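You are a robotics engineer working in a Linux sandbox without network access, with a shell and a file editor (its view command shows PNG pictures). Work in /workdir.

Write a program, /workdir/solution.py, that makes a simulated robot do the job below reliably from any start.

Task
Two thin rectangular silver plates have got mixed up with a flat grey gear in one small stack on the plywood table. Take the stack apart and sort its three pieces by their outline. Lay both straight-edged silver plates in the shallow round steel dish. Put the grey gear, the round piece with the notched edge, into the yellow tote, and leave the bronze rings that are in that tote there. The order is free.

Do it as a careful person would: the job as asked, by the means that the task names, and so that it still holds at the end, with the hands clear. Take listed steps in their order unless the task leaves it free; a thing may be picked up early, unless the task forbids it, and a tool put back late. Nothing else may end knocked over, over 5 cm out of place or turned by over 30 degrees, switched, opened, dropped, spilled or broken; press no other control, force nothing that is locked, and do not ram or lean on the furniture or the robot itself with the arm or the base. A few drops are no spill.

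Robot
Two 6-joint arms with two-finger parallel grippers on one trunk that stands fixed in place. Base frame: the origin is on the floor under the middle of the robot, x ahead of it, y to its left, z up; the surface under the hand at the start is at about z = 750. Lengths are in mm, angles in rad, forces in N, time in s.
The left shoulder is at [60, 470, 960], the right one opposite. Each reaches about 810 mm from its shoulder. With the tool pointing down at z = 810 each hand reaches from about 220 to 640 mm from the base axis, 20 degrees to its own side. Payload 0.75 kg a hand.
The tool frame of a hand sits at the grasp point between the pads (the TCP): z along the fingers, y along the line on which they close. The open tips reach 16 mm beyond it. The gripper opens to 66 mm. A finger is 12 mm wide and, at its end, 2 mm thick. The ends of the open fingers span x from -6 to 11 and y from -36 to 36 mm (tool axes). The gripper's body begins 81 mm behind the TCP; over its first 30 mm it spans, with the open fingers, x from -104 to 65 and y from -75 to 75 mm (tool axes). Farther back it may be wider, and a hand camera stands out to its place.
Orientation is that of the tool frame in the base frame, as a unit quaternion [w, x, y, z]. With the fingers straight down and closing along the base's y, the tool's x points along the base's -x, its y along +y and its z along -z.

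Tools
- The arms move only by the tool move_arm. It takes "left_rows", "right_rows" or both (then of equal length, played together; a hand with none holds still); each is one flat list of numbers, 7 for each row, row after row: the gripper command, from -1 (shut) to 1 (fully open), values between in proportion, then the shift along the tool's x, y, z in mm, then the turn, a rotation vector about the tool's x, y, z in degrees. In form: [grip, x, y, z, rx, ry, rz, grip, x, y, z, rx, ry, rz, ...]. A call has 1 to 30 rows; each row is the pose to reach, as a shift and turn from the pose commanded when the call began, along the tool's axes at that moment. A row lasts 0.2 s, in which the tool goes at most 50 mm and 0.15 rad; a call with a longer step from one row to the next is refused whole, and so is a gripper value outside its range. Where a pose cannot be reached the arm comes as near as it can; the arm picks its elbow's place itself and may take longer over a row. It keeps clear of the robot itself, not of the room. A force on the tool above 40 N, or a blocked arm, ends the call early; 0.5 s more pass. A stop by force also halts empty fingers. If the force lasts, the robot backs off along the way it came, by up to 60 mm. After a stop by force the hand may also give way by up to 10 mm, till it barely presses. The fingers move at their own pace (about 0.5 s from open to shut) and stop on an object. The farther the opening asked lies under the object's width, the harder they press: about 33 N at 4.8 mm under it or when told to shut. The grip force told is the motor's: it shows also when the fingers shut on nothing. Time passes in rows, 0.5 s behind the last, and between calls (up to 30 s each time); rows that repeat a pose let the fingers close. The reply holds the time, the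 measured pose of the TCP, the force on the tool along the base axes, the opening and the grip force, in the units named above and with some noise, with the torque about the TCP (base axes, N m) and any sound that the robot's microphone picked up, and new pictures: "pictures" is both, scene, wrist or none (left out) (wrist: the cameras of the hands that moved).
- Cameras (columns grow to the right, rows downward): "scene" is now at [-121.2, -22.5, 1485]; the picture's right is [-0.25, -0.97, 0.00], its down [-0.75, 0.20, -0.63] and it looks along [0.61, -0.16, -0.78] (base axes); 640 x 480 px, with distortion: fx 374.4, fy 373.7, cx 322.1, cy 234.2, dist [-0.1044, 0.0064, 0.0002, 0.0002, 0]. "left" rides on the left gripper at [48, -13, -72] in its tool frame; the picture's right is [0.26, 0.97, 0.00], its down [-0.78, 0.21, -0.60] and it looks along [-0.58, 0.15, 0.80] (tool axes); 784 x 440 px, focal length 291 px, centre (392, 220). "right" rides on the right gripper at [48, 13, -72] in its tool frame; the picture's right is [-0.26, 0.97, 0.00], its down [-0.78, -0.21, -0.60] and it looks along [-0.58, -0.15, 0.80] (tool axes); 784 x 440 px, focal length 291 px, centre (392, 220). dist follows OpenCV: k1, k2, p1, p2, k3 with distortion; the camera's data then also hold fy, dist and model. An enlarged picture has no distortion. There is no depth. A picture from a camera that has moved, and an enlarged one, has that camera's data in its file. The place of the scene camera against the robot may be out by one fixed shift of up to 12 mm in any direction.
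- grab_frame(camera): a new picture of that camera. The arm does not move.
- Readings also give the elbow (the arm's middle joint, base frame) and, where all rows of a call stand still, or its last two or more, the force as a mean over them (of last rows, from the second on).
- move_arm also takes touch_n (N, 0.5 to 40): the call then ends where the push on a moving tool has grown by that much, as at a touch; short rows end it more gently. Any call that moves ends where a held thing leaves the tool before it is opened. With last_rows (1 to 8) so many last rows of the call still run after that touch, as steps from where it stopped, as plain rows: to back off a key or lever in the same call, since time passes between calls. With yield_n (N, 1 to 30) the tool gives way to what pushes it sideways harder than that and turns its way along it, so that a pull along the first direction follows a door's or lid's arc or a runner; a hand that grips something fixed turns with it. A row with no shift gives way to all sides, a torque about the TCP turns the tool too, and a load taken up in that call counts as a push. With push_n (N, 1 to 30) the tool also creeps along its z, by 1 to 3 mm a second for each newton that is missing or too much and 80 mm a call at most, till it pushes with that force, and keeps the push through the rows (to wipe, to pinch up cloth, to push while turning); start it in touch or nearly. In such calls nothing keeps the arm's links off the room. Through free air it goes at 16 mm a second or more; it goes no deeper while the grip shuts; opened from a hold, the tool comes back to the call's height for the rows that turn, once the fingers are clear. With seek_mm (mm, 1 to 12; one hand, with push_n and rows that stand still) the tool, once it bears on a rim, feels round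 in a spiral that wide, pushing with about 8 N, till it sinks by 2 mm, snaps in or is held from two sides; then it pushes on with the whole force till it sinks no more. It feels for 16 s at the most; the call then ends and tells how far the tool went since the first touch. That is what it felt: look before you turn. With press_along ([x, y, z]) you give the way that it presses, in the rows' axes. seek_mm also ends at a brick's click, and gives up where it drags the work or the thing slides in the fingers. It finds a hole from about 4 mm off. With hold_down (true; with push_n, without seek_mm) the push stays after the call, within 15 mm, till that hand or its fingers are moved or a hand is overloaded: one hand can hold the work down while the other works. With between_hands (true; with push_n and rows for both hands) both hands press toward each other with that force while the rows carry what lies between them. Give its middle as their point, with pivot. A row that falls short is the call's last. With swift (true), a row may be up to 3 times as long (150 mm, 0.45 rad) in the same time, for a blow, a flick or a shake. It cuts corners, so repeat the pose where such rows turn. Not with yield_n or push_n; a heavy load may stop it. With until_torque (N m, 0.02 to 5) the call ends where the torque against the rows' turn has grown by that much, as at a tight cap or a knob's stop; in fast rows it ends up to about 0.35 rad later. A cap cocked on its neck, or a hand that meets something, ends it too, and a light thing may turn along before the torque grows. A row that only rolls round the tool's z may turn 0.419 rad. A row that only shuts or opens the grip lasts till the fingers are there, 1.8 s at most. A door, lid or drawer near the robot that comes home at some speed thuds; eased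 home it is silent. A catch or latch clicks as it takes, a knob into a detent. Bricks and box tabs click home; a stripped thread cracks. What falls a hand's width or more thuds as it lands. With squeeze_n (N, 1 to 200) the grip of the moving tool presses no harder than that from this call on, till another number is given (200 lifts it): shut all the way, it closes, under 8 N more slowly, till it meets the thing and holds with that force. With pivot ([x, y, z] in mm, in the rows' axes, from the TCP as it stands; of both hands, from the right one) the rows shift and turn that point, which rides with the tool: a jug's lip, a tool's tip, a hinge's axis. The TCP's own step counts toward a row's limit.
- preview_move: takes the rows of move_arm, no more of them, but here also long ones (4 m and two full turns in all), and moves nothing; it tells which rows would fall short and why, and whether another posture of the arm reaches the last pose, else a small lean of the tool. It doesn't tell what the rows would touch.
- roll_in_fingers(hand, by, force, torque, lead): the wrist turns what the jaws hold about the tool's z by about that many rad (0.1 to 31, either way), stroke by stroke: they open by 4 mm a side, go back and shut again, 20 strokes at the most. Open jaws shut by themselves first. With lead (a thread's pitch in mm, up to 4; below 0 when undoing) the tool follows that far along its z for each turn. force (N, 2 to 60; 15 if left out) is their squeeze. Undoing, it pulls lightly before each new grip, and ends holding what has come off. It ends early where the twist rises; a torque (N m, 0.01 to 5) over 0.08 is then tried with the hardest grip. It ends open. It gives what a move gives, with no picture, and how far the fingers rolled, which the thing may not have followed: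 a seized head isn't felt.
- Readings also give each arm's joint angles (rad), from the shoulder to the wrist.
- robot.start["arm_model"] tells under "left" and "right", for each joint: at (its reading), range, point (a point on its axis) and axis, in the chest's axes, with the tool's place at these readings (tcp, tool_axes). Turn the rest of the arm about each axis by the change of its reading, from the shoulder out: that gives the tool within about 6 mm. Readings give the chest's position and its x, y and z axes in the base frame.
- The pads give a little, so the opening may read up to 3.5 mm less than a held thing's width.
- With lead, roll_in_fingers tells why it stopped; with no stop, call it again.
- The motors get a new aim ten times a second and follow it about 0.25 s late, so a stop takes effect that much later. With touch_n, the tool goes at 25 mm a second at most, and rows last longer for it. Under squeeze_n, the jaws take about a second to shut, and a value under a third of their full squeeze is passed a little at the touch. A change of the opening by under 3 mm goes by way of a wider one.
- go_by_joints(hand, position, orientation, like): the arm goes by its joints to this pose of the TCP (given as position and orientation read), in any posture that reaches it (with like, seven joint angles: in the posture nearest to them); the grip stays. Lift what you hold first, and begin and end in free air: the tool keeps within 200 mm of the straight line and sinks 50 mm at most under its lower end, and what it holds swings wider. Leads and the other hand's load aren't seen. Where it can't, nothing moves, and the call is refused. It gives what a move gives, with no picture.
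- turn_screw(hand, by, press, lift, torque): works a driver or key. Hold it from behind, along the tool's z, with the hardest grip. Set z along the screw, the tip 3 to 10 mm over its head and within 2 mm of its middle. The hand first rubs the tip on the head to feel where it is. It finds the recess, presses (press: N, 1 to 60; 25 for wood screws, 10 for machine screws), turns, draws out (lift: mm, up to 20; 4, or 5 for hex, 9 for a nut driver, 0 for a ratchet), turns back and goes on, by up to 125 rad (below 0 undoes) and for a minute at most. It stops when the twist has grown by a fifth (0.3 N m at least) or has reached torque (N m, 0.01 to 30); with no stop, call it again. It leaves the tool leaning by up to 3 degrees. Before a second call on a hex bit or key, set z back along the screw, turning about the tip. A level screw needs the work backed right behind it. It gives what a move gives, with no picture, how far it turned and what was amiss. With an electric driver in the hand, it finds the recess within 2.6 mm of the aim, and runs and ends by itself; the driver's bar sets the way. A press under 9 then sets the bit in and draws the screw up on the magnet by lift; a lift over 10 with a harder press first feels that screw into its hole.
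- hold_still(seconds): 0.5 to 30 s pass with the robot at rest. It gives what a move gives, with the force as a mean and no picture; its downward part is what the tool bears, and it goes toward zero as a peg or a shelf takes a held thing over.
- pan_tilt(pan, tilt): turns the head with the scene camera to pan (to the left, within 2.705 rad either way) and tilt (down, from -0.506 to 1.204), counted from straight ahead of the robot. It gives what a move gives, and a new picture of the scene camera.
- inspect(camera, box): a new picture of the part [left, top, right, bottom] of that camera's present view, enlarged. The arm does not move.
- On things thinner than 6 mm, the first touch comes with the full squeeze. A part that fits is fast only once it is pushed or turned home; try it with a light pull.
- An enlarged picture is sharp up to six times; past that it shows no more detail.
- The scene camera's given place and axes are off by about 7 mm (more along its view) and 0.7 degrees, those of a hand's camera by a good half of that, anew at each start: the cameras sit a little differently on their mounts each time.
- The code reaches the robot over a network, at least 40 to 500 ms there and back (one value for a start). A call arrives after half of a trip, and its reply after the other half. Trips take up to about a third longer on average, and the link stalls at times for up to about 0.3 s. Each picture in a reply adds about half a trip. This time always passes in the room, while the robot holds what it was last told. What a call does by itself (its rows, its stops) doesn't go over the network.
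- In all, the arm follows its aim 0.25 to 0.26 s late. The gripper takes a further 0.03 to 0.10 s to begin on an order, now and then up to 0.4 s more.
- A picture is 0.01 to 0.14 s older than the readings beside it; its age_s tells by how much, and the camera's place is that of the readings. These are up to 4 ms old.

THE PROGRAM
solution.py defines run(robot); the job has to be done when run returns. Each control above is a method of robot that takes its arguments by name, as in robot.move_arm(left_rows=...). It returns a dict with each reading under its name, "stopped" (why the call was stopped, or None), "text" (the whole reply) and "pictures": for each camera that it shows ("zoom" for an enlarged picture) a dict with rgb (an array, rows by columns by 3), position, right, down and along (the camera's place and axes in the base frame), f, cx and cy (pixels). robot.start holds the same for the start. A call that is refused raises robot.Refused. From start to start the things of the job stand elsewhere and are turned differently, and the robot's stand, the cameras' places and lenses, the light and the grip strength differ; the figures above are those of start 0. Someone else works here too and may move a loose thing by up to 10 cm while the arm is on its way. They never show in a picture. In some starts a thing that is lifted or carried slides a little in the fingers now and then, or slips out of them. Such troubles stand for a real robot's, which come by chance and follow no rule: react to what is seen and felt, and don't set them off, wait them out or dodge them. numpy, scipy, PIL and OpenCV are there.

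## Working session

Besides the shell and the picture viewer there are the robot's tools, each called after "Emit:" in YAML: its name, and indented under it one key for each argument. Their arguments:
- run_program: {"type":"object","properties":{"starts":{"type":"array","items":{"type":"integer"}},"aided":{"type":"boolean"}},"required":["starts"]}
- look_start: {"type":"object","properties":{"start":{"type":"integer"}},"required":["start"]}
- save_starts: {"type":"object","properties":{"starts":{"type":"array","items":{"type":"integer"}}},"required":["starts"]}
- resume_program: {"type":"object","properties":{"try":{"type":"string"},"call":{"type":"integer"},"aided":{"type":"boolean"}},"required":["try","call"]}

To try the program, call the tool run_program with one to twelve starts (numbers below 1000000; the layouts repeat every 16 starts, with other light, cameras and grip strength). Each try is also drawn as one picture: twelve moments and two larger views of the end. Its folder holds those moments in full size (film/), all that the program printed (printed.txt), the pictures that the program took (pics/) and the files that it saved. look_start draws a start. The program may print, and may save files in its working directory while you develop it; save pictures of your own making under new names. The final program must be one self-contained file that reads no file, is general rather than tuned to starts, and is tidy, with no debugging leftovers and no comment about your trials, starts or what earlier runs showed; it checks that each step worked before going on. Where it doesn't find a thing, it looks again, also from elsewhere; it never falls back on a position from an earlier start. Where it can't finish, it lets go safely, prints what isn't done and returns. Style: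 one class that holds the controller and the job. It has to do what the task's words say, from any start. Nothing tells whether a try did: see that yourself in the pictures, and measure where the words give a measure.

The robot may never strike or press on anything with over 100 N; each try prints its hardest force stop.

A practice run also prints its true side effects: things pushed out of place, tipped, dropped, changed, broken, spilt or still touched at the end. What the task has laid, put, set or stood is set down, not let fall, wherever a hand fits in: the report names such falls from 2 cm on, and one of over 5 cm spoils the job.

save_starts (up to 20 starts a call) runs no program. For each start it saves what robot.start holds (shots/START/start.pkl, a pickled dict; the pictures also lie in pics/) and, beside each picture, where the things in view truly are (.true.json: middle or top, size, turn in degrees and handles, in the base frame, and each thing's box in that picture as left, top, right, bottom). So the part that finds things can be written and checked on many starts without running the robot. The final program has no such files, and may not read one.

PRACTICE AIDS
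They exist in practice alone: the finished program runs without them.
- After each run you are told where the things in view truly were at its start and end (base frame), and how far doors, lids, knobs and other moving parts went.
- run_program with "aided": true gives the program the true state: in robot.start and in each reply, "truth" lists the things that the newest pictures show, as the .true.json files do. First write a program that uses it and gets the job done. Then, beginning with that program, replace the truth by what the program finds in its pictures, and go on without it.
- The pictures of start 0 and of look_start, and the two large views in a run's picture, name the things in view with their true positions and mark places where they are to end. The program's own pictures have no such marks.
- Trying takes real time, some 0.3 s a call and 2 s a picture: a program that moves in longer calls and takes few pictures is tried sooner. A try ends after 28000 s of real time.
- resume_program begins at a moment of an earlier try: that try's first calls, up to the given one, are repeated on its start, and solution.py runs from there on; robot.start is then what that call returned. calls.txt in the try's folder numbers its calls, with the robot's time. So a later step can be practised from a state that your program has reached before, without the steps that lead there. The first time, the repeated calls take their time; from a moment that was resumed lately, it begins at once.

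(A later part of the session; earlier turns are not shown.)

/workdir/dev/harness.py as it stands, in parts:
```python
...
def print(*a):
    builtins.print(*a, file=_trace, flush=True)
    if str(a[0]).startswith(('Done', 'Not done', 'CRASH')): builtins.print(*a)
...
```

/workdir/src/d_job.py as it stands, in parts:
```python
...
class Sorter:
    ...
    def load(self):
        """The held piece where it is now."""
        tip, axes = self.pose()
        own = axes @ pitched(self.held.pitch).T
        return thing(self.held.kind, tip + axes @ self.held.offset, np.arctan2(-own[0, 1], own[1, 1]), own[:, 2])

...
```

```bash
cd /workdir; sed -n 330,700p src/d_job.py
```

```text
        """Finds a container again in the hand camera's view; tells how far it was off, or None if it is not seen."""
        before, found = container.top, fit_container(view, container, half)
        if found is None:
            return None
        self.displace(container, before, found.top - before, found.yaw - container.yaw)
        if container.kind == "tote":
            rings = find_rings(view, container)
            pairs = np.array([(old.top, new.top) for old in self.known("ring") for new in rings
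                              if apart(old.top, new.top) < 27])
            if len(pairs) > 1:
                about, goal = pairs.mean(0)
                old, new = ((pairs - [about, goal]) @ [1, 1j, 0]).T
                self.displace(container, about, goal - about, np.angle(np.vdot(old, new)))
            self.remember(rings)
        return apart(container.top, before)

    def look_into(self, container):
        """Measures a container and what is in it with the hand camera; returns as track does."""
        view = self.picture(self.arm.name)
        if self.held:
            piece = self.load()
            view = hide(view, piece.top + (hull_of(piece) - piece.top) * 1.1)
        off = self.track(view, container, 130)
        if off is not None:
            self.remember(find_pieces(view, np.r_[container.top[:2], floor_of(container) + 8], SPANS[container.kind]))
        return off

    def search(self):
        """Looks over the table with the hand cameras, first where a piece was last held, till a stray one turns up."""
        likely = [item.top - self.origin for item in self.known("other", *HOLLOWS)] + [self.last_held]
        grid = [np.array([x, y, TABLE]) for x in (250, 360, 470, 580) for y in range(-300, 301, 120)]
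        places = [(apart(place, self.last_held) * weight, place) for group, weight in ((likely, 0.3), (grid, 1))
                  for place in group]
        for _, place in sorted(places, key=lambda pair: pair[0]):
            self.take_up(min(self.arms, key=lambda arm: apart(place, arm.shoulder)))
            arm, middle = self.arm, np.r_[(place + self.origin)[:2], TABLE + 12]
            axes = leaning(arm, middle, min(lean_needed(arm, middle), 0.6)) @ spin(heading(arm, middle)) @ DOWN
            self.move(within_reach(arm, middle - 135 * axes[:, 2] + 25 * axes[:, 0], axes), axes)
            self.remember(find_pieces(self.close_up(arm.name, middle, 110), middle, 85))
            if self.strays() or not any(map(self.missing, COUNTS)):
                return
        self.sweeps += 1

    # ---- picking

    def plan_grasp(self, arm, piece):
        """The best way for this arm to grip the piece, with an eye to reaching its container afterwards."""
        if piece.kind == "plate":
            choices = ([0, np.pi], [0, 12, 25], [52, 45])
        else:
            choices = (np.arange(24) * np.pi / 12, [0], [OPEN, 57])
        yaw, back, opening, pitch = combinations(*choices, np.radians(np.arange(-30, 36, 5)))
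        frames = axes_of(piece) @ turns(np.outer(yaw, UP))
        axes = frames @ pitched(pitch)
        depth = GRIP_DEPTHS[piece.kind] - 5 * np.abs(np.sin(pitch))
        tips = piece.top - back[:, None] * frames[..., 0] - depth[:, None] * frames[..., 2]
        fingers = np.array([gripper_points([wide, WIDTHS[piece.kind][1] - 2]) for wide in choices[2]])
        points = tips[:, None] + fingers[1 * (opening != choices[2][0])] @ axes.transpose(0, 2, 1)
        ground, lowest = self.ground(piece.top), hull_of(piece)[:, 2].min()
        ground = lowest if lowest < ground + 6 else ground
        short = np.maximum(ground - 1.5 - points[..., 2].min(1), 0) / piece.up[2]
        tips, points = tips + short[:, None] * piece.up, points + short[:, None, None] * piece.up
        others = [item for item in self.things if item is not piece]
        beyond = np.maximum(lean_needed(arm, self.home(piece.kind).top) - back / HAND_LENGTH - pitch, 0)
        cost = (strain(arm, tips, axes) + crowding(others, points, 10) + (pitch / 0.26) ** 2 + 0.1 * short ** 2
                + np.minimum(beyond / 0.2, 5) ** 2 + 0.3 * (choices[2][0] - opening) + 0.1 * (back.max() - back))
        if arm is self.arm and not arm.parked:
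            cost += np.minimum(4 * np.linalg.norm(axes - self.pose()[1], axis=(1, 2)), 2)
        failures = self.failures_at(piece)
        cost += np.random.default_rng(failures).random(len(cost)) * 3 * np.clip(failures - 1, 0, 3)
        k = cost.argmin()
        return SimpleNamespace(cost=cost[k], tip=tips[k], axes=axes[k], opening=opening[k], pitch=pitch[k],
                               depth=depth[k] - short[k], back=back[k])

    def failures_at(self, piece):
        return sum(apart(place, piece.top - self.origin) < 35 for place in self.failures)

    def sight_piece(self, guess, half):
        """The uppermost piece at the guess, as the hand camera measures it."""
        pieces = find_pieces(self.close_up(self.arm.name, guess.top, half + 45), guess.top, half, [guess])
        pieces = [piece for piece in pieces if apart(piece.top, guess.top) < half + 10]
        if not pieces:
            raise RuntimeError(f"the {guess.kind} is not where it was")
        self.level(pieces)
        piece = min(pieces, key=lambda piece: apart(piece.top, guess.top) + 30 * (piece.kind != guess.kind))
        self.forget([guess])
        if half > 30 and piece.kind == guess.kind:
            self.shift_things((piece.top - guess.top) * [1, 1, 0])
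            self.arm.offset = self.origin
        self.remember(pieces)
        for _ in pieces:
            piece = next((other for other in pieces if lies_on(other, piece)), piece)
        return piece

    def approach(self, piece):
        """Brings the open fingers to just over the piece, measuring it anew on the way down."""
        stage = 0
        for look in range(10):
            if look == 0:
                self.take_up(min(self.arms, key=lambda arm: self.plan_grasp(arm, piece).cost))
                grasp = self.plan_grasp(self.arm, piece)
            along = grasp.axes[:, 2]
            standoff = ((HOVER - grasp.tip[2]) / -along[2], 43, 20)[stage]
            self.aim_jaws(grasp.opening if stage else OPEN)
            self.move(within_reach(self.arm, grasp.tip - standoff * along, grasp.axes), grasp.axes, 8 if look else 30)
            if not self.arm.calibrated and stage == 0:
                self.calibrate()
            piece = self.sight_piece(piece, 20 if look else 45)
            if look == 0:
                self.track_neighbours(piece)
            grasp = self.plan_grasp(self.arm, piece)
            if grasp.cost >= IMPOSSIBLE:
                raise RuntimeError(f"the fingers have no room at the {piece.kind}")
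            tip, axes = self.pose()
            aside = np.linalg.norm(np.cross(tip - grasp.tip, grasp.axes[:, 2]))
            aligned = aside < 2 + 0.25 * standoff and np.linalg.norm(turn_of(axes.T @ grasp.axes)) < 0.2
            stage = stage + 1 if aligned else max(stage - 1, 0)
            if stage == 3:
                return piece, grasp
        raise RuntimeError(f"the hand does not settle over the {piece.kind}")

    def track_neighbours(self, piece):
        near = [container for container in self.known(*HOLLOWS) if outside(container, piece.top) < 70]
        view = self.picture(self.arm.name) if near else None
        self.forget([piece])
        for container in near:
            self.track(view, container, 40)
        self.remember([piece])

    def pick(self, piece):
        piece, grasp = self.approach(piece)
        self.move(grasp.tip, grasp.axes, 5, learn=False)
        short = self.pose()[0][2] - grasp.tip[2]
        if short > max(grasp.depth - 2, 4):
            raise RuntimeError(f"a finger came down on something at the {piece.kind}")
        if short > 2:
            position, axes = self.arm.command
            self.send([(position + UP * (short - 1.5), axes)] * 2)
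        self.jaws(0, 6)
        low, high = WIDTHS[piece.kind]
        if not low < self.opening() < high:
            self.jaws(grasp.opening)
            raise RuntimeError(f"the fingers did not close on the {piece.kind}")
        tip, axes = self.pose()
        self.held = SimpleNamespace(kind=piece.kind, pitch=grasp.pitch, offset=(piece.top - tip) @ axes * [1, 0, 1])
        self.forget([piece])
        self.laid[piece.kind] = [place for place in self.laid[piece.kind]
                                 if apart(place + self.home(piece.kind).top, piece.top) > 12]

    # ---- placing

    def measure_load(self):
        """Measures how the piece sits in the fingers."""
        guess = self.load()
        view = self.close_up(self.arm.name, guess.top, 55)
        fit = fit_plate(view, guess, 4) if guess.kind == "plate" else fit_gear(view, guess)
        tip, axes = self.pose()
        if fit and fit.score > 0.35:
            offset, normal = (fit.top - tip) @ axes, fit.up @ axes
            if abs(offset[1]) < 3 and abs(normal[1]) < 0.2:
                self.held.offset, self.held.pitch = offset, np.arctan2(-normal[0], -normal[2])
                return True
        return False

    def plan_placing(self, container):
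        """The best pose at which the held piece touches down in the container, or on the table if that is None."""
        arm, held, now = self.arm, self.held, self.load()
        height, body = SHAPES[held.kind][3], body_points(held.kind)
        if container:
            spots = level_grid([*container.top[:2], floor_of(container)], 78, 3).reshape(-1, 3)
            spots = spots[outside(container, spots) < (-28 if container.kind == "tote" else -44)]
            mates = [item for item in self.within(container) if item.kind == "plate"]
            first_yaw = mates[0].yaw if mates else container.yaw if container.kind == "tote" else now.yaw
        else:
            spots, first_yaw = self.bare_spots + self.origin, 0.0
        index, yaw = combinations(np.arange(len(spots)), first_yaw + np.arange(24) * np.pi / 12)
        tops, frames = spots[index] + UP * height, turns(np.outer(yaw, UP))
        near = [item for item in self.things if outside(item, spots).min() < 150]
        cost = crowding(near, tops[:, None] + body @ frames.transpose(0, 2, 1), 10)
        change = apart(tops, now.top) / 20 + 4 * np.abs(wrap(yaw - now.yaw))
        cost += np.minimum(change, 2 + change / 10)
        if not container:
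            cost += np.abs(tops[:, 1]) / 10 + apart(tops, [330, 0, 0]) / 30
        elif held.kind == "plate" and not mates:
            cost += 0.5 * np.maximum(22 - np.abs(np.sum((tops - container.top) * frames[..., 1], -1)), 0)
        promise = cost + (lean_needed(arm, tops) / 0.25) ** 2 + (wrap(yaw - heading(arm, tops)) / 1.6) ** 2
        best, lean, share = combinations(np.argsort(promise)[:500], np.radians([0, 6, 12, 18, 24, 30]), [1, 0.5, 0])
        axes = leaning(arm, tops[best], lean) @ frames[best] @ pitched(held.pitch * share)
        tips = tops[best] - axes @ held.offset
        load = tips[:, None] + (held.offset + body @ pitched(held.pitch)) @ axes.transpose(0, 2, 1)
        fingers = tips[:, None] + gripper_points([self.opening() + 5]) @ axes.transpose(0, 2, 1)
        lift = (spots[0, 2] - np.minimum(load[..., 2].min(1), fingers[..., 2].min(1)))[:, None] * UP
        cost = (cost[best] + strain(arm, tips + lift, axes) + crowding(near, fingers + lift[:, None], 3)
                + (lift[:, 2] / 6) ** 2 + (lean / 0.3) ** 2 + 0.5 * (1 - share))
        k = cost.argmin()
        return SimpleNamespace(cost=cost[k], tip=tips[k] + lift[k], axes=axes[k], floor=spots[0, 2],
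                               room=clearance(near, np.vstack([load[k], fingers[k]]) + lift[k]))

    def carry_to(self, plan, back=0.0):
        """Carries the piece to over a planned pose, or to so far short of it, just above what stands in the way."""
        tip, axes = self.pose()
        goal = plan.tip + back * unit(plan.axes[:, 0] * [1, 1, 0])
        path = np.linspace(tip, goal, 20)
        ridge = max([TABLE + 25] + [item.top[2] for item in self.things
                                    if item.kind != "deck" and outside(item, path).min() < 75])
        hang = max(plan.tip[2] - plan.floor, tip[2] - hull_of(self.load())[:, 2].min())
        z = ridge + hang + 16 + 0.5 * back
        self.rise(z, 6)
        self.move(within_reach(self.arm, np.r_[goal[:2], z], plan.axes), plan.axes, 18)

    def reach_container(self, container):
        """Brings the piece over its place in the container; returns the plan for it, or None if there is none."""
        unseen = 0
        for _ in range(7):
            plan = self.plan_placing(container)
            if plan.cost >= IMPOSSIBLE or unseen > 2:
                break
            self.carry_to(plan, 50.0 * unseen)
            self.measure_load()
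            off = self.look_into(container)
            unseen = unseen + 1 if off is None else 0
            plan = self.plan_placing(container)
            tip, axes = self.pose()
            if not unseen and apart(tip, plan.tip) < 8 and np.linalg.norm(turn_of(axes.T @ plan.axes)) < 0.15:
                return plan
        return None

    def set_down(self, plan):
        for height in (3,) if plan.room > 1 else (9, 3):
            self.move(plan.tip + UP * height, plan.axes, 5, learn=False)
            if self.pose()[0][2] > plan.tip[2] + height + 2:
                break
        if not self.feel_down(plan.tip[2] - 15):
            raise RuntimeError(f"nothing bears the {self.held.kind}")
        piece, self.held = self.load(), None
        self.jaws(self.opening() + 8)
        tip, axes = self.pose()
        self.move(tip - 12 * axes[:, 2], axes, 4, learn=False)
        self.rise(HOVER + 10)
        self.jaws(OPEN)
        return piece

    def put_on_table(self):
        """Sets the held piece down on a bare spot where either hand can take it again."""
        plan = self.plan_placing(None)
        self.carry_to(plan)
        self.set_down(plan)

    def deliver(self):
        container = self.home(self.held.kind)
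        self.rise(self.pose()[0][2] + 30, 5)
        self.measure_load()
        plan = self.reach_container(container)
        if plan is None:
            return self.put_on_table()
        self.move(plan.tip + 22 * UP, plan.axes, 6)
        off = self.look_into(container)
        plan = self.plan_placing(container)
        if off is None or off > 25 or plan.cost >= IMPOSSIBLE:
            raise RuntimeError(f"the {container.kind} is not where it was")
        piece = self.set_down(plan)
        before = self.within(container)
        self.look_into(container)
        if any(item.kind == piece.kind and apart(item.top, piece.top) < 20 and not any(item is old for old in before)
               for item in self.within(container)):
            self.laid[piece.kind].append(piece.top - container.top)

    # ---- the job

    def next_piece(self):
        """The stray piece that lies most freely, or None if there is none to be found."""
        self.survey()
        if any(map(self.missing, COUNTS)) and not self.strays():
            self.search()
        return max(self.strays(), default=None,
                   key=lambda piece: piece.score / (1.0 if piece.kind == "plate" else 0.72) - 0.1 * self.failures_at(piece))

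    def sort(self):
        for _ in range(ROUNDS):
            try:
                if not self.held:
                    piece = self.next_piece()
                    if piece is None:
                        break
                    if outside(self.home(piece.kind), piece.top) < -8:
                        self.reseats[piece.kind] -= 1
                    self.failures.append(piece.top - self.origin)
                    self.pick(piece)
                    self.failures.pop()
                self.deliver()
            except (RuntimeError, self.robot.Refused) as trouble:
                print(f"Trying again: {trouble}")
        if self.held:
            self.put_on_table()
        self.park()
        undone = [f"{self.missing(kind)} {kind} not seen in the {HOMES[kind]}" for kind in COUNTS if self.missing(kind)]
        print("Not done: " + "; ".join(undone) if undone else "Done: all three pieces are sorted.")


def run(robot):
    Sorter(robot).sort()
```

```bash
cd /workdir; cat dev/harness.py dev/chaos.py dev/lib.py dev/views3.py dev/build.py dev/rec.py; for k in 0 2 3 4 6 7 8 12; do echo == $k; grep -a DROP runs/012_start$k/trace.txt; cat runs/012_start$k/printed.txt | head -30; done; ls runs/012_start0; nproc; free -g
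```

```text
# ======== development harness
import builtins
_trace = open('trace.txt', 'w')
def print(*a):
    builtins.print(*a, file=_trace, flush=True)
    if str(a[0]).startswith(('Done', 'Not done', 'CRASH')): builtins.print(*a)
def _instrument():
    np.set_printoptions(precision=1, suppress=True, linewidth=220)
    def short(x):
        if isinstance(x, SimpleNamespace):
            if hasattr(x, 'shoulder'): return x.name
            if hasattr(x, 'top'): return f"<{x.kind} {x.top} y{np.degrees(x.yaw):.0f} t{np.degrees(np.arccos(min(x.up[2],1))):.0f} s{x.score:.2f}>"
            if hasattr(x, 'cost'):
                a = x.axes
                return f"<plan c{x.cost:.1f} {x.tip} y{np.degrees(np.arctan2(-a[0,1],a[1,1])):.0f} t{np.degrees(np.arccos(min(-a[2,2],1))):.0f} " + " ".join(f"{k}={float(getattr(x,k)):.2f}" for k in ('opening','back','pitch','room') if hasattr(x,k)) + ">"
        if isinstance(x, dict): return 'view'
        if isinstance(x, (list, tuple)): return '[' + ', '.join(map(short, x)) + ']'
        if isinstance(x, np.ndarray): return str(x) if x.ndim == 1 else 'A'
        if isinstance(x, float): return f'{x:.1f}'
        return str(x)
    depth = [0]; stack = []
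    def wrapm(name, after=None, quiet=False):
        f = getattr(Sorter, name)
        def g(self, *a, **k):
            depth[0] += 1; stack.append(name); a0 = short(a)
            try: r = f(self, *a, **k)
            finally: depth[0] -= 1; stack.pop()
            extra = after(self, a, r) if after else ''
            if not quiet: print(f"{self.state['time']:6.1f} #{len(self.robot.log)} {name} {a0} -> {short(r)} {extra}")
            return r
        setattr(Sorter, name, g)
    def keep(self, a, v):
        self.robot.views.append((([s for s in stack if s != 'close_up'] or ['-'])[-1], {k: v[k] for k in ('rgb', 'f', 'centre', 'eye', 'axes')}, len(self.robot.log)))
    wrapm('picture', keep, True)
    wrapm('move', lambda s, a, r: f"err {s.pose()[0]-a[0]} F {s.state[s.arm.name+'_contact_force']} o {s.opening()}")
    wrapm('feel_down', lambda s, a, r: f"tip {s.pose()[0]} F {s.state[s.arm.name+'_contact_force']}")
    wrapm('jaws', lambda s, a, r: f"o {s.opening()}")
    wrapm('survey', lambda s, a, r: short([t for t in s.things if t.kind not in ('deck', 'ring')]) + f" rings {len(s.known('ring'))} laid {[len(v) for v in s.laid.values()]}")
    wrapm('calibrate', lambda s, a, r: f"{s.arm.mount_shift} {s.arm.calibrated}")
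    wrapm('sight_piece', lambda s, a, r: f"droop {np.degrees(turn_of(s.arm.droop))} all {short(s.known('plate','gear'))}")
    wrapm('measure_load', lambda s, a, r: f"{s.held.offset} {np.degrees(s.held.pitch):.0f}")
    wrapm('look_into', lambda s, a, r: short(a[0]) + short([t for t in s.within(a[0]) if t.kind != 'ring']) + f" rings {len(s.known('ring'))}")
    for n in ('plan_grasp', 'plan_placing', 'regain', 'search', 'track_neighbours', 'put_on_table', 'overview'): wrapm(n)
    if hasattr(Sorter, 'dev_hook'): Sorter.dev_hook()


def run(robot):
    import traceback
    _instrument()
    robot = Replay(robot, *REPLAY) if REPLAY else Recorder(robot)
    robot.views = []
    try: Sorter(robot).sort()
    except Exception: print('CRASH', traceback.format_exc())
    finally: robot.save(robot.views)


ROUNDS = 16
def _hook():
    carry = Sorter.carry_to
    def carry_to(self, plan, back=0.0):
        if not hasattr(self, 'drops'):
            self.drops = {'plate': 0, 'gear': 0}; self.rng = np.random.default_rng(int(abs(self.state['left_position'][0] * 1000 + self.head['eye'][0] * 77)) + 5)
        kind = self.held.kind; home = self.home(kind); tip, axes = self.pose()
        if self.drops[kind] >= (3 if kind == 'plate' else 2) or outside(home, tip) < 0 or outside(home, plan.tip) > 0: return carry(self, plan, back)
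        self.drops[kind] += 1
        want = self.rng.uniform(-45, 25); move = self.move; calls = []
        def cut(t, a, speed=25.0, learn=True):
            if speed != 18: return move(t, a, speed, learn)
            t0, a0 = self.pose(); w = turn_of(a @ a0.T)
            for u in np.linspace(0, 1, 60):
                tt, aa = t0 + u * (t - t0), turn(w * u) @ a0
                if outside(home, tt + aa @ self.held.offset) < want: break
            move(tt, aa, speed); self.jaws(self.opening() + 14, 2); self.jaws(0, 4)
        self.move = cut
        try: carry(self, plan, back)
        finally:
            del self.move
            self.robot.hold_still(seconds=1.0); self.picture('scene'); T = self.robot.log[-1][2].get('truth') or []; T = T['things'] if isinstance(T, dict) else T
            print('DROP', kind, f'want {want:.0f} #{len(self.robot.log)}', [(t['centre'], t['tilt'], t['yaw']) for t in T if t['name'] == ('lot plate' if kind == 'plate' else 'spur gear')], [t['centre'] for t in T if t['name'] == ('steel parts dish' if kind == 'plate' else 'odd parts tote')])
    Sorter.carry_to = carry_to
Sorter.dev_hook = staticmethod(_hook)
import sys,pickle,glob,os,time,cv2,numpy as np
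np.set_printoptions(precision=1,suppress=True,linewidth=220)
for f in sorted(glob.glob('/workdir/src/[a-d]_*.py')): exec(open(f).read())
exec(open('/workdir/dev/rec.py').read())
def things(r):
    t=r.get('truth'); return (t['things'] if isinstance(t,dict) else t) or []
def views_of(runs,tags):
    for run in runs:
        st,log,views=pickle.load(open(f'/workdir/runs/{run}/log.pkl','rb')); wood={}
        for t,v,n in views:
            cam=log[n-1][1].get('camera'); use=any(t==x or (x.endswith('*') and t.startswith(x[:-1])) for x in tags)
            if use or cam not in wood: v=add_colours({**v,'rgb':_unpack(v['rgb'])},wood.get(cam)); wood[cam]=v['wood']
            if use: yield run,t,n,v,things(log[n-1][2])
OLD=['006_start0','006_start3','006_start9','007_start13','007_start5','007_start14','007_start4','007_start7','007_start11','007_start2']
def top_of(t): return np.r_[t['centre'][:2],t['foot_top_z'][1]]
def view_at(run,n):
    st,log,views=pickle.load(open(f'/workdir/runs/{run}/log.pkl','rb')); cam=log[n-1][1].get('camera'); wood=None
    mine=[(v,k) for t,v,k in views if log[k-1][1].get('camera')==cam and k<=n]
    for v,k in mine[:1]+mine[-2:]: v=add_colours({**v,'rgb':_unpack(v['rgb'])},wood); wood=v['wood']
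    return v,things(log[n-1][2])
import sys,pickle,cv2,numpy as np
# views3.py cols scale run:n,n,... run:n...
exec(open('/workdir/dev/rec.py').read())
cols,sc=int(sys.argv[1]),float(sys.argv[2]); ims=[]
for spec in sys.argv[3:]:
  run,ns=spec.split(':'); st,log,views=pickle.load(open(f'/workdir/runs/{run}/log.pkl','rb'))
  for k in ns.split(','):
    for t,v,n in views:
      if str(n)==k or t==k:
        i=cv2.resize(np.ascontiguousarray(_unpack(v['rgb'])[...,::-1]),None,fx=sc,fy=sc,interpolation=cv2.INTER_AREA if sc<1 else cv2.INTER_CUBIC); cv2.putText(i,f'{run[4:]} {t} {n}',(4,14),0,0.5,(0,0,255),1); ims.append(i)
H=max(i.shape[0] for i in ims);W=max(i.shape[1] for i in ims)
M=np.zeros((H*((len(ims)+cols-1)//cols),W*cols,3),np.uint8)
for n,i in enumerate(ims): M[n//cols*H:n//cols*H+i.shape[0],n%cols*W:n%cols*W+i.shape[1]]=i
cv2.imwrite('/workdir/m0.png',M)
import sys,glob
s=''.join(open(f).read() for f in sorted(glob.glob('/workdir/src/[a-d]_*.py')))
if sys.argv[1]!='final':
    s+=open('/workdir/dev/rec.py').read()+'\nREPLAY=%r\n'%(((sys.argv[2],int(sys.argv[3])) if sys.argv[1]=='replay' else None),)+open('/workdir/dev/harness.py').read()
    if sys.argv[1]=='extra': s+=open(sys.argv[2]).read()
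open('/workdir/solution.py','w').write(s); compile(s,'solution.py','exec'); print(len(s.splitlines()),'lines')


def _pack(rgb): return cv2.imencode('.jpg', rgb[..., ::-1], [cv2.IMWRITE_JPEG_QUALITY, 96, cv2.IMWRITE_JPEG_SAMPLING_FACTOR, cv2.IMWRITE_JPEG_SAMPLING_FACTOR_444])[1].tobytes()
def _unpack(b): return np.ascontiguousarray(cv2.imdecode(np.frombuffer(b, np.uint8), 1)[..., ::-1]) if isinstance(b, bytes) else b


class Recorder:
    def __init__(s, robot):
        s.robot = robot; s.start = robot.start; s.Refused = robot.Refused; s.log = []
    def __getattr__(s, name):
        def call(**kw):
            r = getattr(s.robot, name)(**kw); s.log.append((name, kw, r)); return r
        return call
    def save(s, views):
        import pickle
        done = {}
        def pack(v):
            if id(v['rgb']) not in done: done[id(v['rgb'])] = _pack(v['rgb'])
            return {**v, 'rgb': done[id(v['rgb'])]}
        log = [(n, kw, {**r, 'pictures': {k: pack(p) for k, p in (r.get('pictures') or {}).items()}}) for n, kw, r in s.log]
        pickle.dump((s.start, log, [(t, pack(v), n) for t, v, n in views]), open('log.pkl', 'wb'))


class Replay(Recorder):
    """Feeds the first n logged replies of an earlier try to the program, then goes on with the real robot."""
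    def __init__(s, robot, run, n):
        import pickle
        s.robot = robot; s.Refused = getattr(robot, 'Refused', ValueError); s.log = []
        s.start, old, _ = pickle.load(open(f'/workdir/runs/{run}/log.pkl', 'rb')); s.old = old[:n]
    def __getattr__(s, name):
        def call(**kw):
            if len(s.log) < len(s.old):
                e = s.old[len(s.log)]; assert e[0] == name, (len(s.log), e[0], name)
                r = {**e[2], 'pictures': {k: {**p, 'rgb': _unpack(p['rgb'])} for k, p in e[2]['pictures'].items()}}
            else: r = getattr(s.robot, name)(**kw)
            s.log.append((name, kw, r)); return r
        return call
== 0
DROP plate want 14 #27 [([345.0, 11.0, 752.0], 0, 87.0), ([290.0, -50.0, 752.0], 0, -1.0)] [[430.0, 30.0, 771.0]]
DROP gear want 3 #54 [([403.0, -128.0, 806.0], 0, 14.0)] [[498.0, -182.0, 775.0]]
DROP plate want -0 #94 [([345.0, 11.0, 752.0], 0, 87.0), ([334.0, -16.0, 757.0], 0, 16.0)] [[430.0, 30.0, 771.0]]
DROP plate want 25 #160 [([345.0, 11.0, 752.0], 0, 87.0), ([312.0, -7.0, 756.0], 6, 5.0)] [[430.0, 30.0, 771.0]]
Done: all three pieces are sorted.
== 2
DROP plate want -8 #29 [([442.0, 211.0, 766.0], 180, -13.0), ([340.0, 50.0, 752.0], 0, 0.0)] [[448.0, 232.0, 771.0]]
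DROP gear want -11 #91 [([496.0, -73.0, 769.0], 155, 48.0)] [[576.0, -73.0, 775.0]]
DROP plate want -30 #130 [([444.0, 206.0, 766.0], 180, -14.0), ([447.0, 215.0, 771.0], 0, 29.0)] [[448.0, 228.0, 771.0]]
Not done: 1 plate not seen in the dish; 1 gear not seen in the tote
== 3
DROP plate want -30 #27 [([348.0, 211.0, 766.0], 180, -1.0), ([290.0, 50.0, 752.0], 0, 0.0)] [[353.0, 234.0, 771.0]]
DROP gear want -25 #87 [([490.0, -23.0, 776.0], 61, 66.0)] [[560.0, -20.0, 775.0]]
DROP plate want -45 #114 [([353.0, 212.0, 766.0], 180, -2.0), ([346.0, 209.0, 771.0], 0, -2.0)] [[353.0, 231.0, 771.0]]
Not done: 1 plate not seen in the dish; 1 gear not seen in the tote
== 4
DROP plate want -34 #29 [([376.0, 246.0, 766.0], 0, -23.0), ([290.0, 50.0, 752.0], 0, 0.0)] [[382.0, 265.0, 771.0]]
DROP gear want -7 #90 [([352.0, -72.0, 766.0], 163, 51.0)] [[370.0, -117.0, 775.0]]
DROP plate want -4 #117 [([374.0, 244.0, 766.0], 0, -24.0), ([361.0, 216.0, 782.0], 51, -23.0)] [[381.0, 262.0, 771.0]]
Not done: 1 plate not seen in the dish
== 6
DROP plate want -8 #28 [([396.0, 46.0, 794.0], 0, -42.0), ([340.0, -50.0, 752.0], 0, 0.0)] [[440.0, 95.0, 771.0]]
DROP gear want 21 #56 [([331.0, -109.0, 756.0], 180, 154.0)] [[442.0, -244.0, 775.0]]
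DROP plate want -43 #84 [([404.0, 55.0, 781.0], 63, -41.0), ([420.0, 86.0, 766.0], 0, -37.0)] [[440.0, 95.0, 771.0]]
DROP gear want -17 #145 [([378.0, -174.0, 776.0], 90, -153.0)] [[442.0, -244.0, 775.0]]
Not done: 1 plate not seen in the dish; 1 gear not seen in the tote
== 7
DROP plate want -10 #27 [([320.0, 51.0, 794.0], 0, -4.0), ([290.0, -50.0, 752.0], 0, 0.0)] [[347.0, 113.0, 771.0]]
DROP plate want 11 #53 [([324.0, 24.0, 768.0], 90, -9.0), ([290.0, -50.0, 752.0], 0, 0.0)] [[346.0, 113.0, 771.0]]
DROP gear want -43 #81 [([549.0, -165.0, 772.0], 0, -12.0)] [[570.0, -205.0, 775.0]]
DROP plate want -21 #108 [([324.0, 24.0, 768.0], 90, -9.0), ([351.0, 101.0, 766.0], 180, -40.0)] [[346.0, 113.0, 771.0]]
Not done: 1 plate not seen in the dish
== 8
DROP plate want -9 #27 [([387.0, 135.0, 782.0], 23, 1.0), ([290.0, 50.0, 752.0], 0, 0.0)] [[415.0, 164.0, 771.0]]
DROP gear want -2 #54 [([505.0, -85.0, 776.0], 90, 51.0)] [[565.0, -97.0, 775.0]]
DROP plate want 3 #81 [([400.0, 147.0, 766.0], 0, -7.0), ([368.0, 111.0, 794.0], 0, -15.0)] [[415.0, 164.0, 771.0]]
Not done: 1 plate not seen in the dish; 1 gear not seen in the tote
== 12
DROP plate want -38 #27 [([495.0, 138.0, 766.0], 0, -50.0), ([340.0, 50.0, 752.0], 0, 0.0)] [[516.0, 142.0, 771.0]]
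DROP gear want -43 #51 [([338.0, 36.0, 761.0], 0, -1.0)] [[452.0, -123.0, 775.0]]
DROP gear want 6 #75 [([368.0, 0.0, 756.0], 0, -9.0)] [[452.0, -123.0, 775.0]]
DROP plate want -19 #171 [([496.0, 138.0, 766.0], 0, -50.0), ([476.0, 126.0, 783.0], 19, -51.0)] [[516.0, 142.0, 771.0]]
Not done: 1 plate not seen in the dish
calls.txt
film
film.png
log.pkl
pics
printed.txt
solution.py
trace.txt
2
               total        used        free      shared  buff/cache   available
Mem:               3           0           3           0           0           3
Swap:              0           0           0
```

```bash
cd /workdir; for k in 2 3 4 6 7 8; do echo == $k; tail -n 12 runs/012_start$k/trace.txt | cut -c1-330; wc -l runs/012_start$k/trace.txt; done
```

```text
== 2
 403.9 #231 move [[218.9 -96.3 897. ], A] -> None err [-0.5  0.8  0.5] F [5.9, 14.3, -3.6] o 65.7
 407.7 #233 move [[ 428.3 -207.8  897. ], A] -> None err [-0.2  0.2 -0.5] F [-12.9, -7.9, -0.7] o 65.7
 410.9 #235 move [[ 320.9 -210.9  897. ], A] -> None err [ 0.3 -1.5  0.1] F [11.9, 10.4, -1.7] o 65.7
 414.8 #237 move [[ 531.3 -208.5  895.7], A] -> None err [ 1.6 -2.2  0.4] F [-20.1, -10.6, -2.3] o 65.7
 419.6 #239 move [[ 215.6 -214.7  897. ], A] -> None err [0.1 2.5 2.6] F [7.5, 12.2, -0.6] o 65.7
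 423.2 #241 move [[ 425.4 -322.7  897. ], A] -> None err [-1.3  0.6  0.1] F [-12.3, -5.2, -2.0] o 65.7
 426.2 #243 move [[ 316.8 -325.6  897. ], A] -> None err [ 0.5 -1.1  0.1] F [12.3, 6.5, -0.5] o 65.7
 430.1 #245 move [[ 534.8 -320.8  897. ], A] -> None err [-0.2  2.2 -2.4] F [-18.8, -6.2, -2.3] o 65.7
 434.7 #247 move [[ 210.3 -330.3  897. ], A] -> None err [ 2.2 -1.2  4.7] F [10.8, 8.0, -2.8] o 65.7
 434.7 #248 search [] -> None 
 438.8 #249 move [[ 250.1 -422.9 1035. ], A, 35] -> None err [-0.8 -0.9 -0. ] F [-5.2, -0.1, -4.3] o 65.7
Not done: 1 plate not seen in the dish; 1 gear not seen in the tote
210 runs/012_start2/trace.txt
== 3
 440.3 #205 move [[ 513.3 -108.7  865.5], A] -> None err [ -1.6  -2.5 -12. ] F [16.6, 14.2, -3.8] o 65.5
 444.7 #207 move [[ 346. -190.  897.], A] -> None err [-1.  -0.1  0.6] F [11.2, 9.6, -3.2] o 65.5
 448.0 #209 move [[ 240.2 -193.5  897. ], A] -> None err [1.6 1.9 2.6] F [7.9, 9.6, -1.6] o 65.5
 452.7 #211 move [[ 453.6 -187.1  897. ], A] -> None err [1.8 1.8 1. ] F [-17.3, -11.8, -3.4] o 65.5
 456.0 #213 move [[ 539.5 -197.7  889.5], A] -> None err [-0.3 -1.1 -0.5] F [-18.9, -9.9, -1.3] o 65.5
 460.6 #215 move [[ 342.3 -305.1  897. ], A] -> None err [0.2 0.4 2.1] F [13.1, 8.1, -2.4] o 65.5
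 464.1 #217 move [[ 235.4 -309.4  897. ], A] -> None err [ 0.8 -1.9  0.7] F [11.3, 8.5, 0.5] o 65.5
 468.8 #219 move [[ 450.9 -302.4  897. ], A] -> None err [-0.1  1.3  0.4] F [-11.2, -3.8, 0.7] o 65.5
 472.2 #221 move [[ 560.2 -300.5  897. ], A] -> None err [ 1.3  0.6 -0.7] F [-12.0, -3.1, 0.7] o 65.5
 472.2 #222 search [] -> None 
 477.3 #223 move [[ 250.  -423.  1035.1], A, 35] -> None err [-0.6  0.3  0.6] F [11.6, 4.2, 4.6] o 65.5
Not done: 1 plate not seen in the dish; 1 gear not seen in the tote
190 runs/012_start3/trace.txt
== 4
 405.2 #212 move [[ 548.2 -289.2  897. ], A] -> None err [-0.  -0.1 -3.9] F [-22.9, -8.9, -3.2] o 65.8
 409.7 #214 move [[ 250.  -423.2 1034.8], A, 35] -> None err [-0.4 -0.6  1.7] F [10.5, 3.7, 5.5] o 65.8
 413.6 #215 move [[463.  225.2 897. ], A] -> None err [-0.5  0.   1.8] F [-14.3, 10.4, -1.2] o 66.0
 418.0 #217 move [[248.8 231.8 897. ], A] -> None err [ 0.6 -0.  -3.2] F [9.5, -10.6, -0.7] o 66.0
 422.9 #219 move [[553.4 231.9 891.5], A] -> None err [1.  2.  1.3] F [-20.6, 10.3, -3.2] o 66.0
 427.4 #221 move [[351.5 342.2 897. ], A] -> None err [ 0.2 -0.1 -1.6] F [11.3, -4.6, -3.0] o 66.0
 431.0 #223 move [[460.6 339.9 897. ], A] -> None err [-0.7 -1.9  2. ] F [-15.2, 4.1, -2.7] o 66.0
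 435.3 #225 move [[243.6 346.2 897. ], A] -> None err [0.6 0.2 1.7] F [10.4, -5.7, -0.1] o 66.0
 440.5 #227 move [[570.2 338.4 897. ], A] -> None err [-0.8 -0.2 -2.7] F [-24.0, 5.8, -3.7] o 66.0
 440.5 #228 search [] -> None 
 445.1 #229 move [[ 250.   422.8 1034.8], A, 35] -> None err [-0.4 -1.   2.3] F [10.9, -2.3, 4.5] o 66.0
Not done: 1 plate not seen in the dish
213 runs/012_start4/trace.txt
== 6
 356.0 #202 move [[513.8 106.8 863.6], A] -> None err [-1.5 -0.7 -0.9] F [-8.8, 5.9, 3.3] o 65.8
 360.0 #204 move [[348.1 186.7 897. ], A] -> None err [ 0.1  1.2 -6.7] F [11.9, -10.9, -4.0] o 65.8
 363.3 #206 move [[455.7 183.8 897. ], A] -> None err [ 1.1 -0.5  1.9] F [-15.0, 10.8, -1.8] o 65.8
 367.4 #208 move [[242.3 190.1 897. ], A] -> None err [ 0.4  0.6 -0.3] F [9.2, -12.9, -1.7] o 65.8
 371.9 #210 move [[539.7 195.6 888.6], A] -> None err [-0.5  1.5 -0.1] F [-17.5, 9.0, -1.1] o 65.8
 375.9 #212 move [[344.4 301.9 897. ], A] -> None err [ 1.5 -0.   0.4] F [12.3, -6.6, -3.6] o 65.8
 379.1 #214 move [[453.  299.1 897. ], A] -> None err [1.2 0.5 0.9] F [-13.6, 5.5, -1.9] o 65.8
 383.0 #216 move [[237.6 306.1 897. ], A] -> None err [0.  0.1 0.3] F [10.8, -9.1, -1.7] o 65.8
 387.7 #218 move [[562.3 297.3 897. ], A] -> None err [-0.2  0.  -0.5] F [-22.5, 7.3, -3.3] o 65.8
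 387.7 #219 search [] -> None 
 392.0 #220 move [[ 249.8  423.  1035. ], A, 35] -> None err [-0.1  0.1  2.4] F [10.4, -4.6, 4.1] o 65.8
Not done: 1 plate not seen in the dish; 1 gear not seen in the tote
196 runs/012_start6/trace.txt
== 7
 464.3 #263 move [[ 250.1 -422.9 1035. ], A, 35] -> None err [-0.6 -1.4  1. ] F [1.7, 1.4, -8.9] o 66.1
 468.3 #264 move [[451.7 189.3 897. ], A] -> None err [-2.1  2.1  0.2] F [-17.1, 12.1, -2.5] o 66.1
 472.4 #266 move [[241.5  77.5 897. ], A] -> None err [-1.2 -0.3 -7.9] F [-2.0, 5.1, -4.0] o 66.1
 476.1 #268 move [[344.1 192.3 897. ], A] -> None err [-2.7 -1.1 -7.2] F [10.8, -12.0, -1.7] o 66.1
 480.4 #270 move [[558.3 302.7 897. ], A] -> None err [-0.3 -1.5 -0.4] F [-25.5, 6.6, -3.5] o 66.1
 483.4 #272 move [[449.  304.6 897. ], A] -> None err [-0.8  0.2 -5.4] F [19.5, -7.9, -0.7] o 66.1
 487.1 #274 move [[238.4 195.7 897. ], A] -> None err [ 0.5 -1.2  2.2] F [10.0, -12.9, -1.0] o 66.1
 490.3 #276 move [[340.4 307.3 897. ], A] -> None err [-0.4 -1.3  2.5] F [-11.2, 6.8, -2.9] o 66.1
 493.3 #278 move [[233.5 311.6 897. ], A] -> None err [-0.8 -0.   0.8] F [11.2, -8.8, -3.1] o 66.1
 493.3 #279 search [] -> None 
 497.3 #280 move [[ 250.1  423.1 1035. ], A, 35] -> None err [-0.8 -0.3  1.9] F [2.0, -1.3, -9.8] o 66.1
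Not done: 1 plate not seen in the dish
269 runs/012_start7/trace.txt
== 8
 836.8 #450 move [[399.1 152.2 786.5], A, 6] -> None err [-0.4 -0.6  1.8] F [3.0, -1.4, 5.7] o 35.1
 836.8 #451 look_into [<dish [419.5 167.  792. ] y4 t0 s0.87>] -> 0.4 <dish [419.2 166.9 792. ] y6 t0 s0.87>[] rings 5
 836.8 #451 plan_placing [<dish [419.2 166.9 792. ] y6 t0 s0.87>] -> <plan c1.2 [398.7 152.1 764.5] y-29 t11 room=4.63> 
 840.2 #452 move [[398.7 152.1 767.5], A, 5] -> None err [ 0.1 -0.3  4.1] F [8.8, -5.5, 14.4] o 35.1
 841.5 #453 feel_down [749.5] -> True tip [399.2 151.2 771.6] F [2.9, -1.6, 16.1]
 843.2 #454 jaws [43.1] -> None o 42.9
 845.7 #455 move [[400.7 148.7 783.6], A, 4] -> None err [-0.9 -0.  -0.6] F [-1.5, 1.7, -8.5] o 42.9
 848.5 #456 move [[399.9 148.7 850. ], A, 10.0] -> None err [-0.2  0.  -0.9] F [-1.0, 0.4, -8.2] o 42.9
 850.5 #457 jaws [66.0] -> None o 65.9
 850.5 #458 look_into [<dish [419.2 166.9 792. ] y6 t0 s0.87>] -> 1.8 <dish [420.4 168.2 792. ] y5 t0 s0.87>[<plate [412.7 148.3 775.2] y151 t1 s0.97>] rings 5
 855.5 #459 move [[ 249.9  423.  1035. ], A, 35] -> None err [-2.5  0.2  5.2] F [10.2, -3.0, 3.9] o 65.9
Not done: 1 plate not seen in the dish; 1 gear not seen in the tote
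521 runs/012_start8/trace.txt
```

```bash
cd /workdir; cat > dev/lsv.py <<'E'
import sys,pickle
for run in sys.argv[1:]:
    st,log,views=pickle.load(open(f'/workdir/runs/{run}/log.pkl','rb'))
    print(run,' '.join(f"{n}:{t[:7]}{'S' if log[n-1][1].get('camera')=='scene' else ''}" for t,v,n in views))
E
python3 dev/lsv.py 012_start2 012_start3 012_start4 012_start6 012_start7 | cut -c1-1300
```

```text
012_start2 6:overvieS 7:surveyS 8:surveyS 9:surveyS 10:surveyS 12:calibra 13:sight_p 15:sight_p 17:sight_p 19:sight_p 23:measure 29:-S 35:overvieS 36:surveyS 37:surveyS 38:surveyS 39:surveyS 41:sight_p 42:track_n 44:sight_p 46:sight_p 51:measure 54:measure 55:look_in 57:look_in 67:look_in 70:overvieS 71:surveyS 72:surveyS 73:surveyS 74:surveyS 76:calibra 77:sight_p 79:sight_p 81:sight_p 85:measure 91:-S 97:overvieS 98:surveyS 99:surveyS 100:surveyS 101:surveyS 103:sight_p 105:sight_p 109:overvieS 110:surveyS 111:surveyS 112:surveyS 113:surveyS 115:sight_p 117:sight_p 119:sight_p 124:measure 130:-S 136:overvieS 137:surveyS 138:surveyS 139:surveyS 141:search 143:search 145:search 147:search 150:search 153:search 155:search 157:search 159:search 161:search 163:search 165:search 167:search 169:search 171:search 173:search 176:search 178:search 180:search 182:sight_p 186:overvieS 187:surveyS 188:surveyS 189:surveyS 191:search 193:search 195:search 197:search 200:search 203:search 205:search 207:search 209:search 211:search 213:search 215:search 217:search 219:search 221:search 223:search 226:search 228:search 230:search 232:search 234:search 236:search 238:search 240:search 242:search 244:search 246:search 248:search
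012_start3 6:overvieS 7:surveyS 8:surveyS 9:surveyS 10:surveyS 12:calibra 13:sight_p 15:sight_p 17:sight_p 21:measure 27:-S 33:overvieS 34:surveyS 35:surveyS 36:surveyS 37:surveyS 39:sight_p 40:track_n 42:sight_p 44:sight_p 49:measure 52:measure 53:look_in 55:look_in 63:look_in 66:overvieS 67:surveyS 68:surveyS 69:surveyS 70:surveyS 72:calibra 73:sight_p 75:sight_p 77:sight_p 81:measure 87:-S 93:overvieS 94:surveyS 95:surveyS 96:surveyS 97:surveyS 99:sight_p 101:sight_p 103:sight_p 108:measure 114:-S 120:overvieS 121:surveyS 122:surveyS 123:surveyS 125:search 127:search 129:search 131:search 133:search 136:search 139:search 141:search 143:search 145:search 147:search 149:search 151:search 154:sight_p 158:overvieS 159:surveyS 160:surveyS 161:surveyS 163:search 165:search 167:search 169:search 171:search 174:search 177:search 179:search 181:search 183:search 185:search 187:search 189:search 191:search 193:search 196:search 198:search 201:search 204:search 206:search 208:search 210:search 212:search 214:search 216:search 218:search 220:search 222:search
012_start4 6:overvieS 7:surveyS 8:surveyS 9:surveyS 10:surveyS 12:calibra 13:sight_p 15:sight_p 17:sight_p 19:sight_p 23:measure 29:-S 35:overvieS 36:surveyS 37:surveyS 38:surveyS 39:surveyS 41:sight_p 42:track_n 44:sight_p 46:sight_p 51:measure 54:measure 55:look_in 57:look_in 66:look_in 69:overvieS 70:surveyS 71:surveyS 72:surveyS 73:surveyS 75:calibra 76:sight_p 78:sight_p 80:sight_p 84:measure 90:-S 96:overvieS 97:surveyS 98:surveyS 99:surveyS 100:surveyS 102:sight_p 104:sight_p 106:sight_p 111:measure 117:-S 123:overvieS 124:surveyS 125:surveyS 126:surveyS 128:sight_p 129:track_n 131:sight_p 133:sight_p 135:sight_p 139:measure 142:measure 143:look_in 145:look_in 155:look_in 158:overvieS 159:surveyS 160:surveyS 161:surveyS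 163:search 165:search 167:search 169:search 172:search 175:search 177:search 180:search 183:search 185:search 188:search 190:search 193:search 196:search 199:search 201:search 203:search 205:search 208:search 210:search 213:search 216:search 218:search 220:search 222:search 224:search 226:search 228:search
012_start6 6:overvieS 7:surveyS 8:surveyS 9:surveyS 10:surveyS 12:calibra 13:sight_p 15:sight_p 17:sight_p 22:measure 28:-S 34:overvieS 35:surveyS 36:surveyS 37:surveyS 38:surveyS 40:calibra 41:sight_p 43:sight_p 45:sight_p 50:measure 56:-S 62:overvieS 63:surveyS 64:surveyS 65:surveyS 66:surveyS 67:surveyS 69:sight_p 71:sight_p 73:sight_p 78:measure 84:-S 90:overvieS 91:surveyS 92:surveyS 93:surveyS 94:surveyS 96:sight_p 97:track_n 99:sight_p 101:sight_p 106:measure 109:measure 110:look_in 112:look_in 121:look_in 124:overvieS 125:surveyS 126:surveyS 127:surveyS 128:surveyS 130:sight_p 131:track_n 133:sight_p 135:sight_p 139:measure 145:-S 151:overvieS 152:surveyS 153:surveyS 154:surveyS 156:search 158:search 160:search 163:search 166:search 168:search 171:search 174:search 176:search 178:search 180:search 182:search 184:search 186:search 189:search 192:search 195:search 198:search 201:search 203:search 205:search 207:search 209:search 211:search 213:search 215:search 217:search 219:search
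012_start7 6:overvieS 7:surveyS 8:surveyS 9:surveyS 10:surveyS 12:calibra 13:sight_p 15:sight_p 17:sight_p 21:measure 27:-S 33:overvieS 34:surveyS 35:surveyS 36:surveyS 37:surveyS 39:sight_p 40:track_n 42:sight_p 44:sight_p 48:measure 53:-S 59:overvieS 60:surveyS 61:surveyS 62:surveyS 63:surveyS 65:calibra 66:sight_p 68:sight_p 70:sight_p 75:measure 81:-S 87:overvieS 88:surveyS 89:surveyS 90:surveyS 91:surveyS 93:sight_p 95:sight_p 97:sight_p 102:measure 108:-S 114:overvieS 115:surveyS 116:surveyS 117:surveyS 119:sight_p 120:track_n 122:sight_p 124:sight_p 129:measure 132:measure 133:look_in 135:look_in 145:look_in 148:overvieS 149:surveyS 150:surveyS 151:surveyS 153:sight_p 154:track_n 156:sight_p 158:sight_p 160:sight_p 163:sight_p 167:overvieS 168:surveyS 169:surveyS 170:surveyS 172:sight_p 173:track_n 175:sight_p 177:sight_p 179:sight_p 183:measure 186:measure 187:look_in 189:look_in 196:look_in 199:overvieS 200:surveyS 201:surveyS 202:surveyS 204:sight_p 205:track_n 207:sight_p 211:overvieS 212:surveyS 213:surveyS 214:surveyS 216:search 218:search 220:search 223:search 225:search 228:search 230:search 232:search 234:search 236:search 239:search 242:search 244:search 247:search 250:search 253:search 255:search 258:search 260:search 262:search 265:search 267:search 269:search 
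```

```bash
cd /workdir; python3 dev/views3.py 3 0.8 012_start2:187,188,191 012_start3:159,160,163 012_start6:152,153,156 012_start4:159,163 012_start7:212
```

```text
(no output)
```

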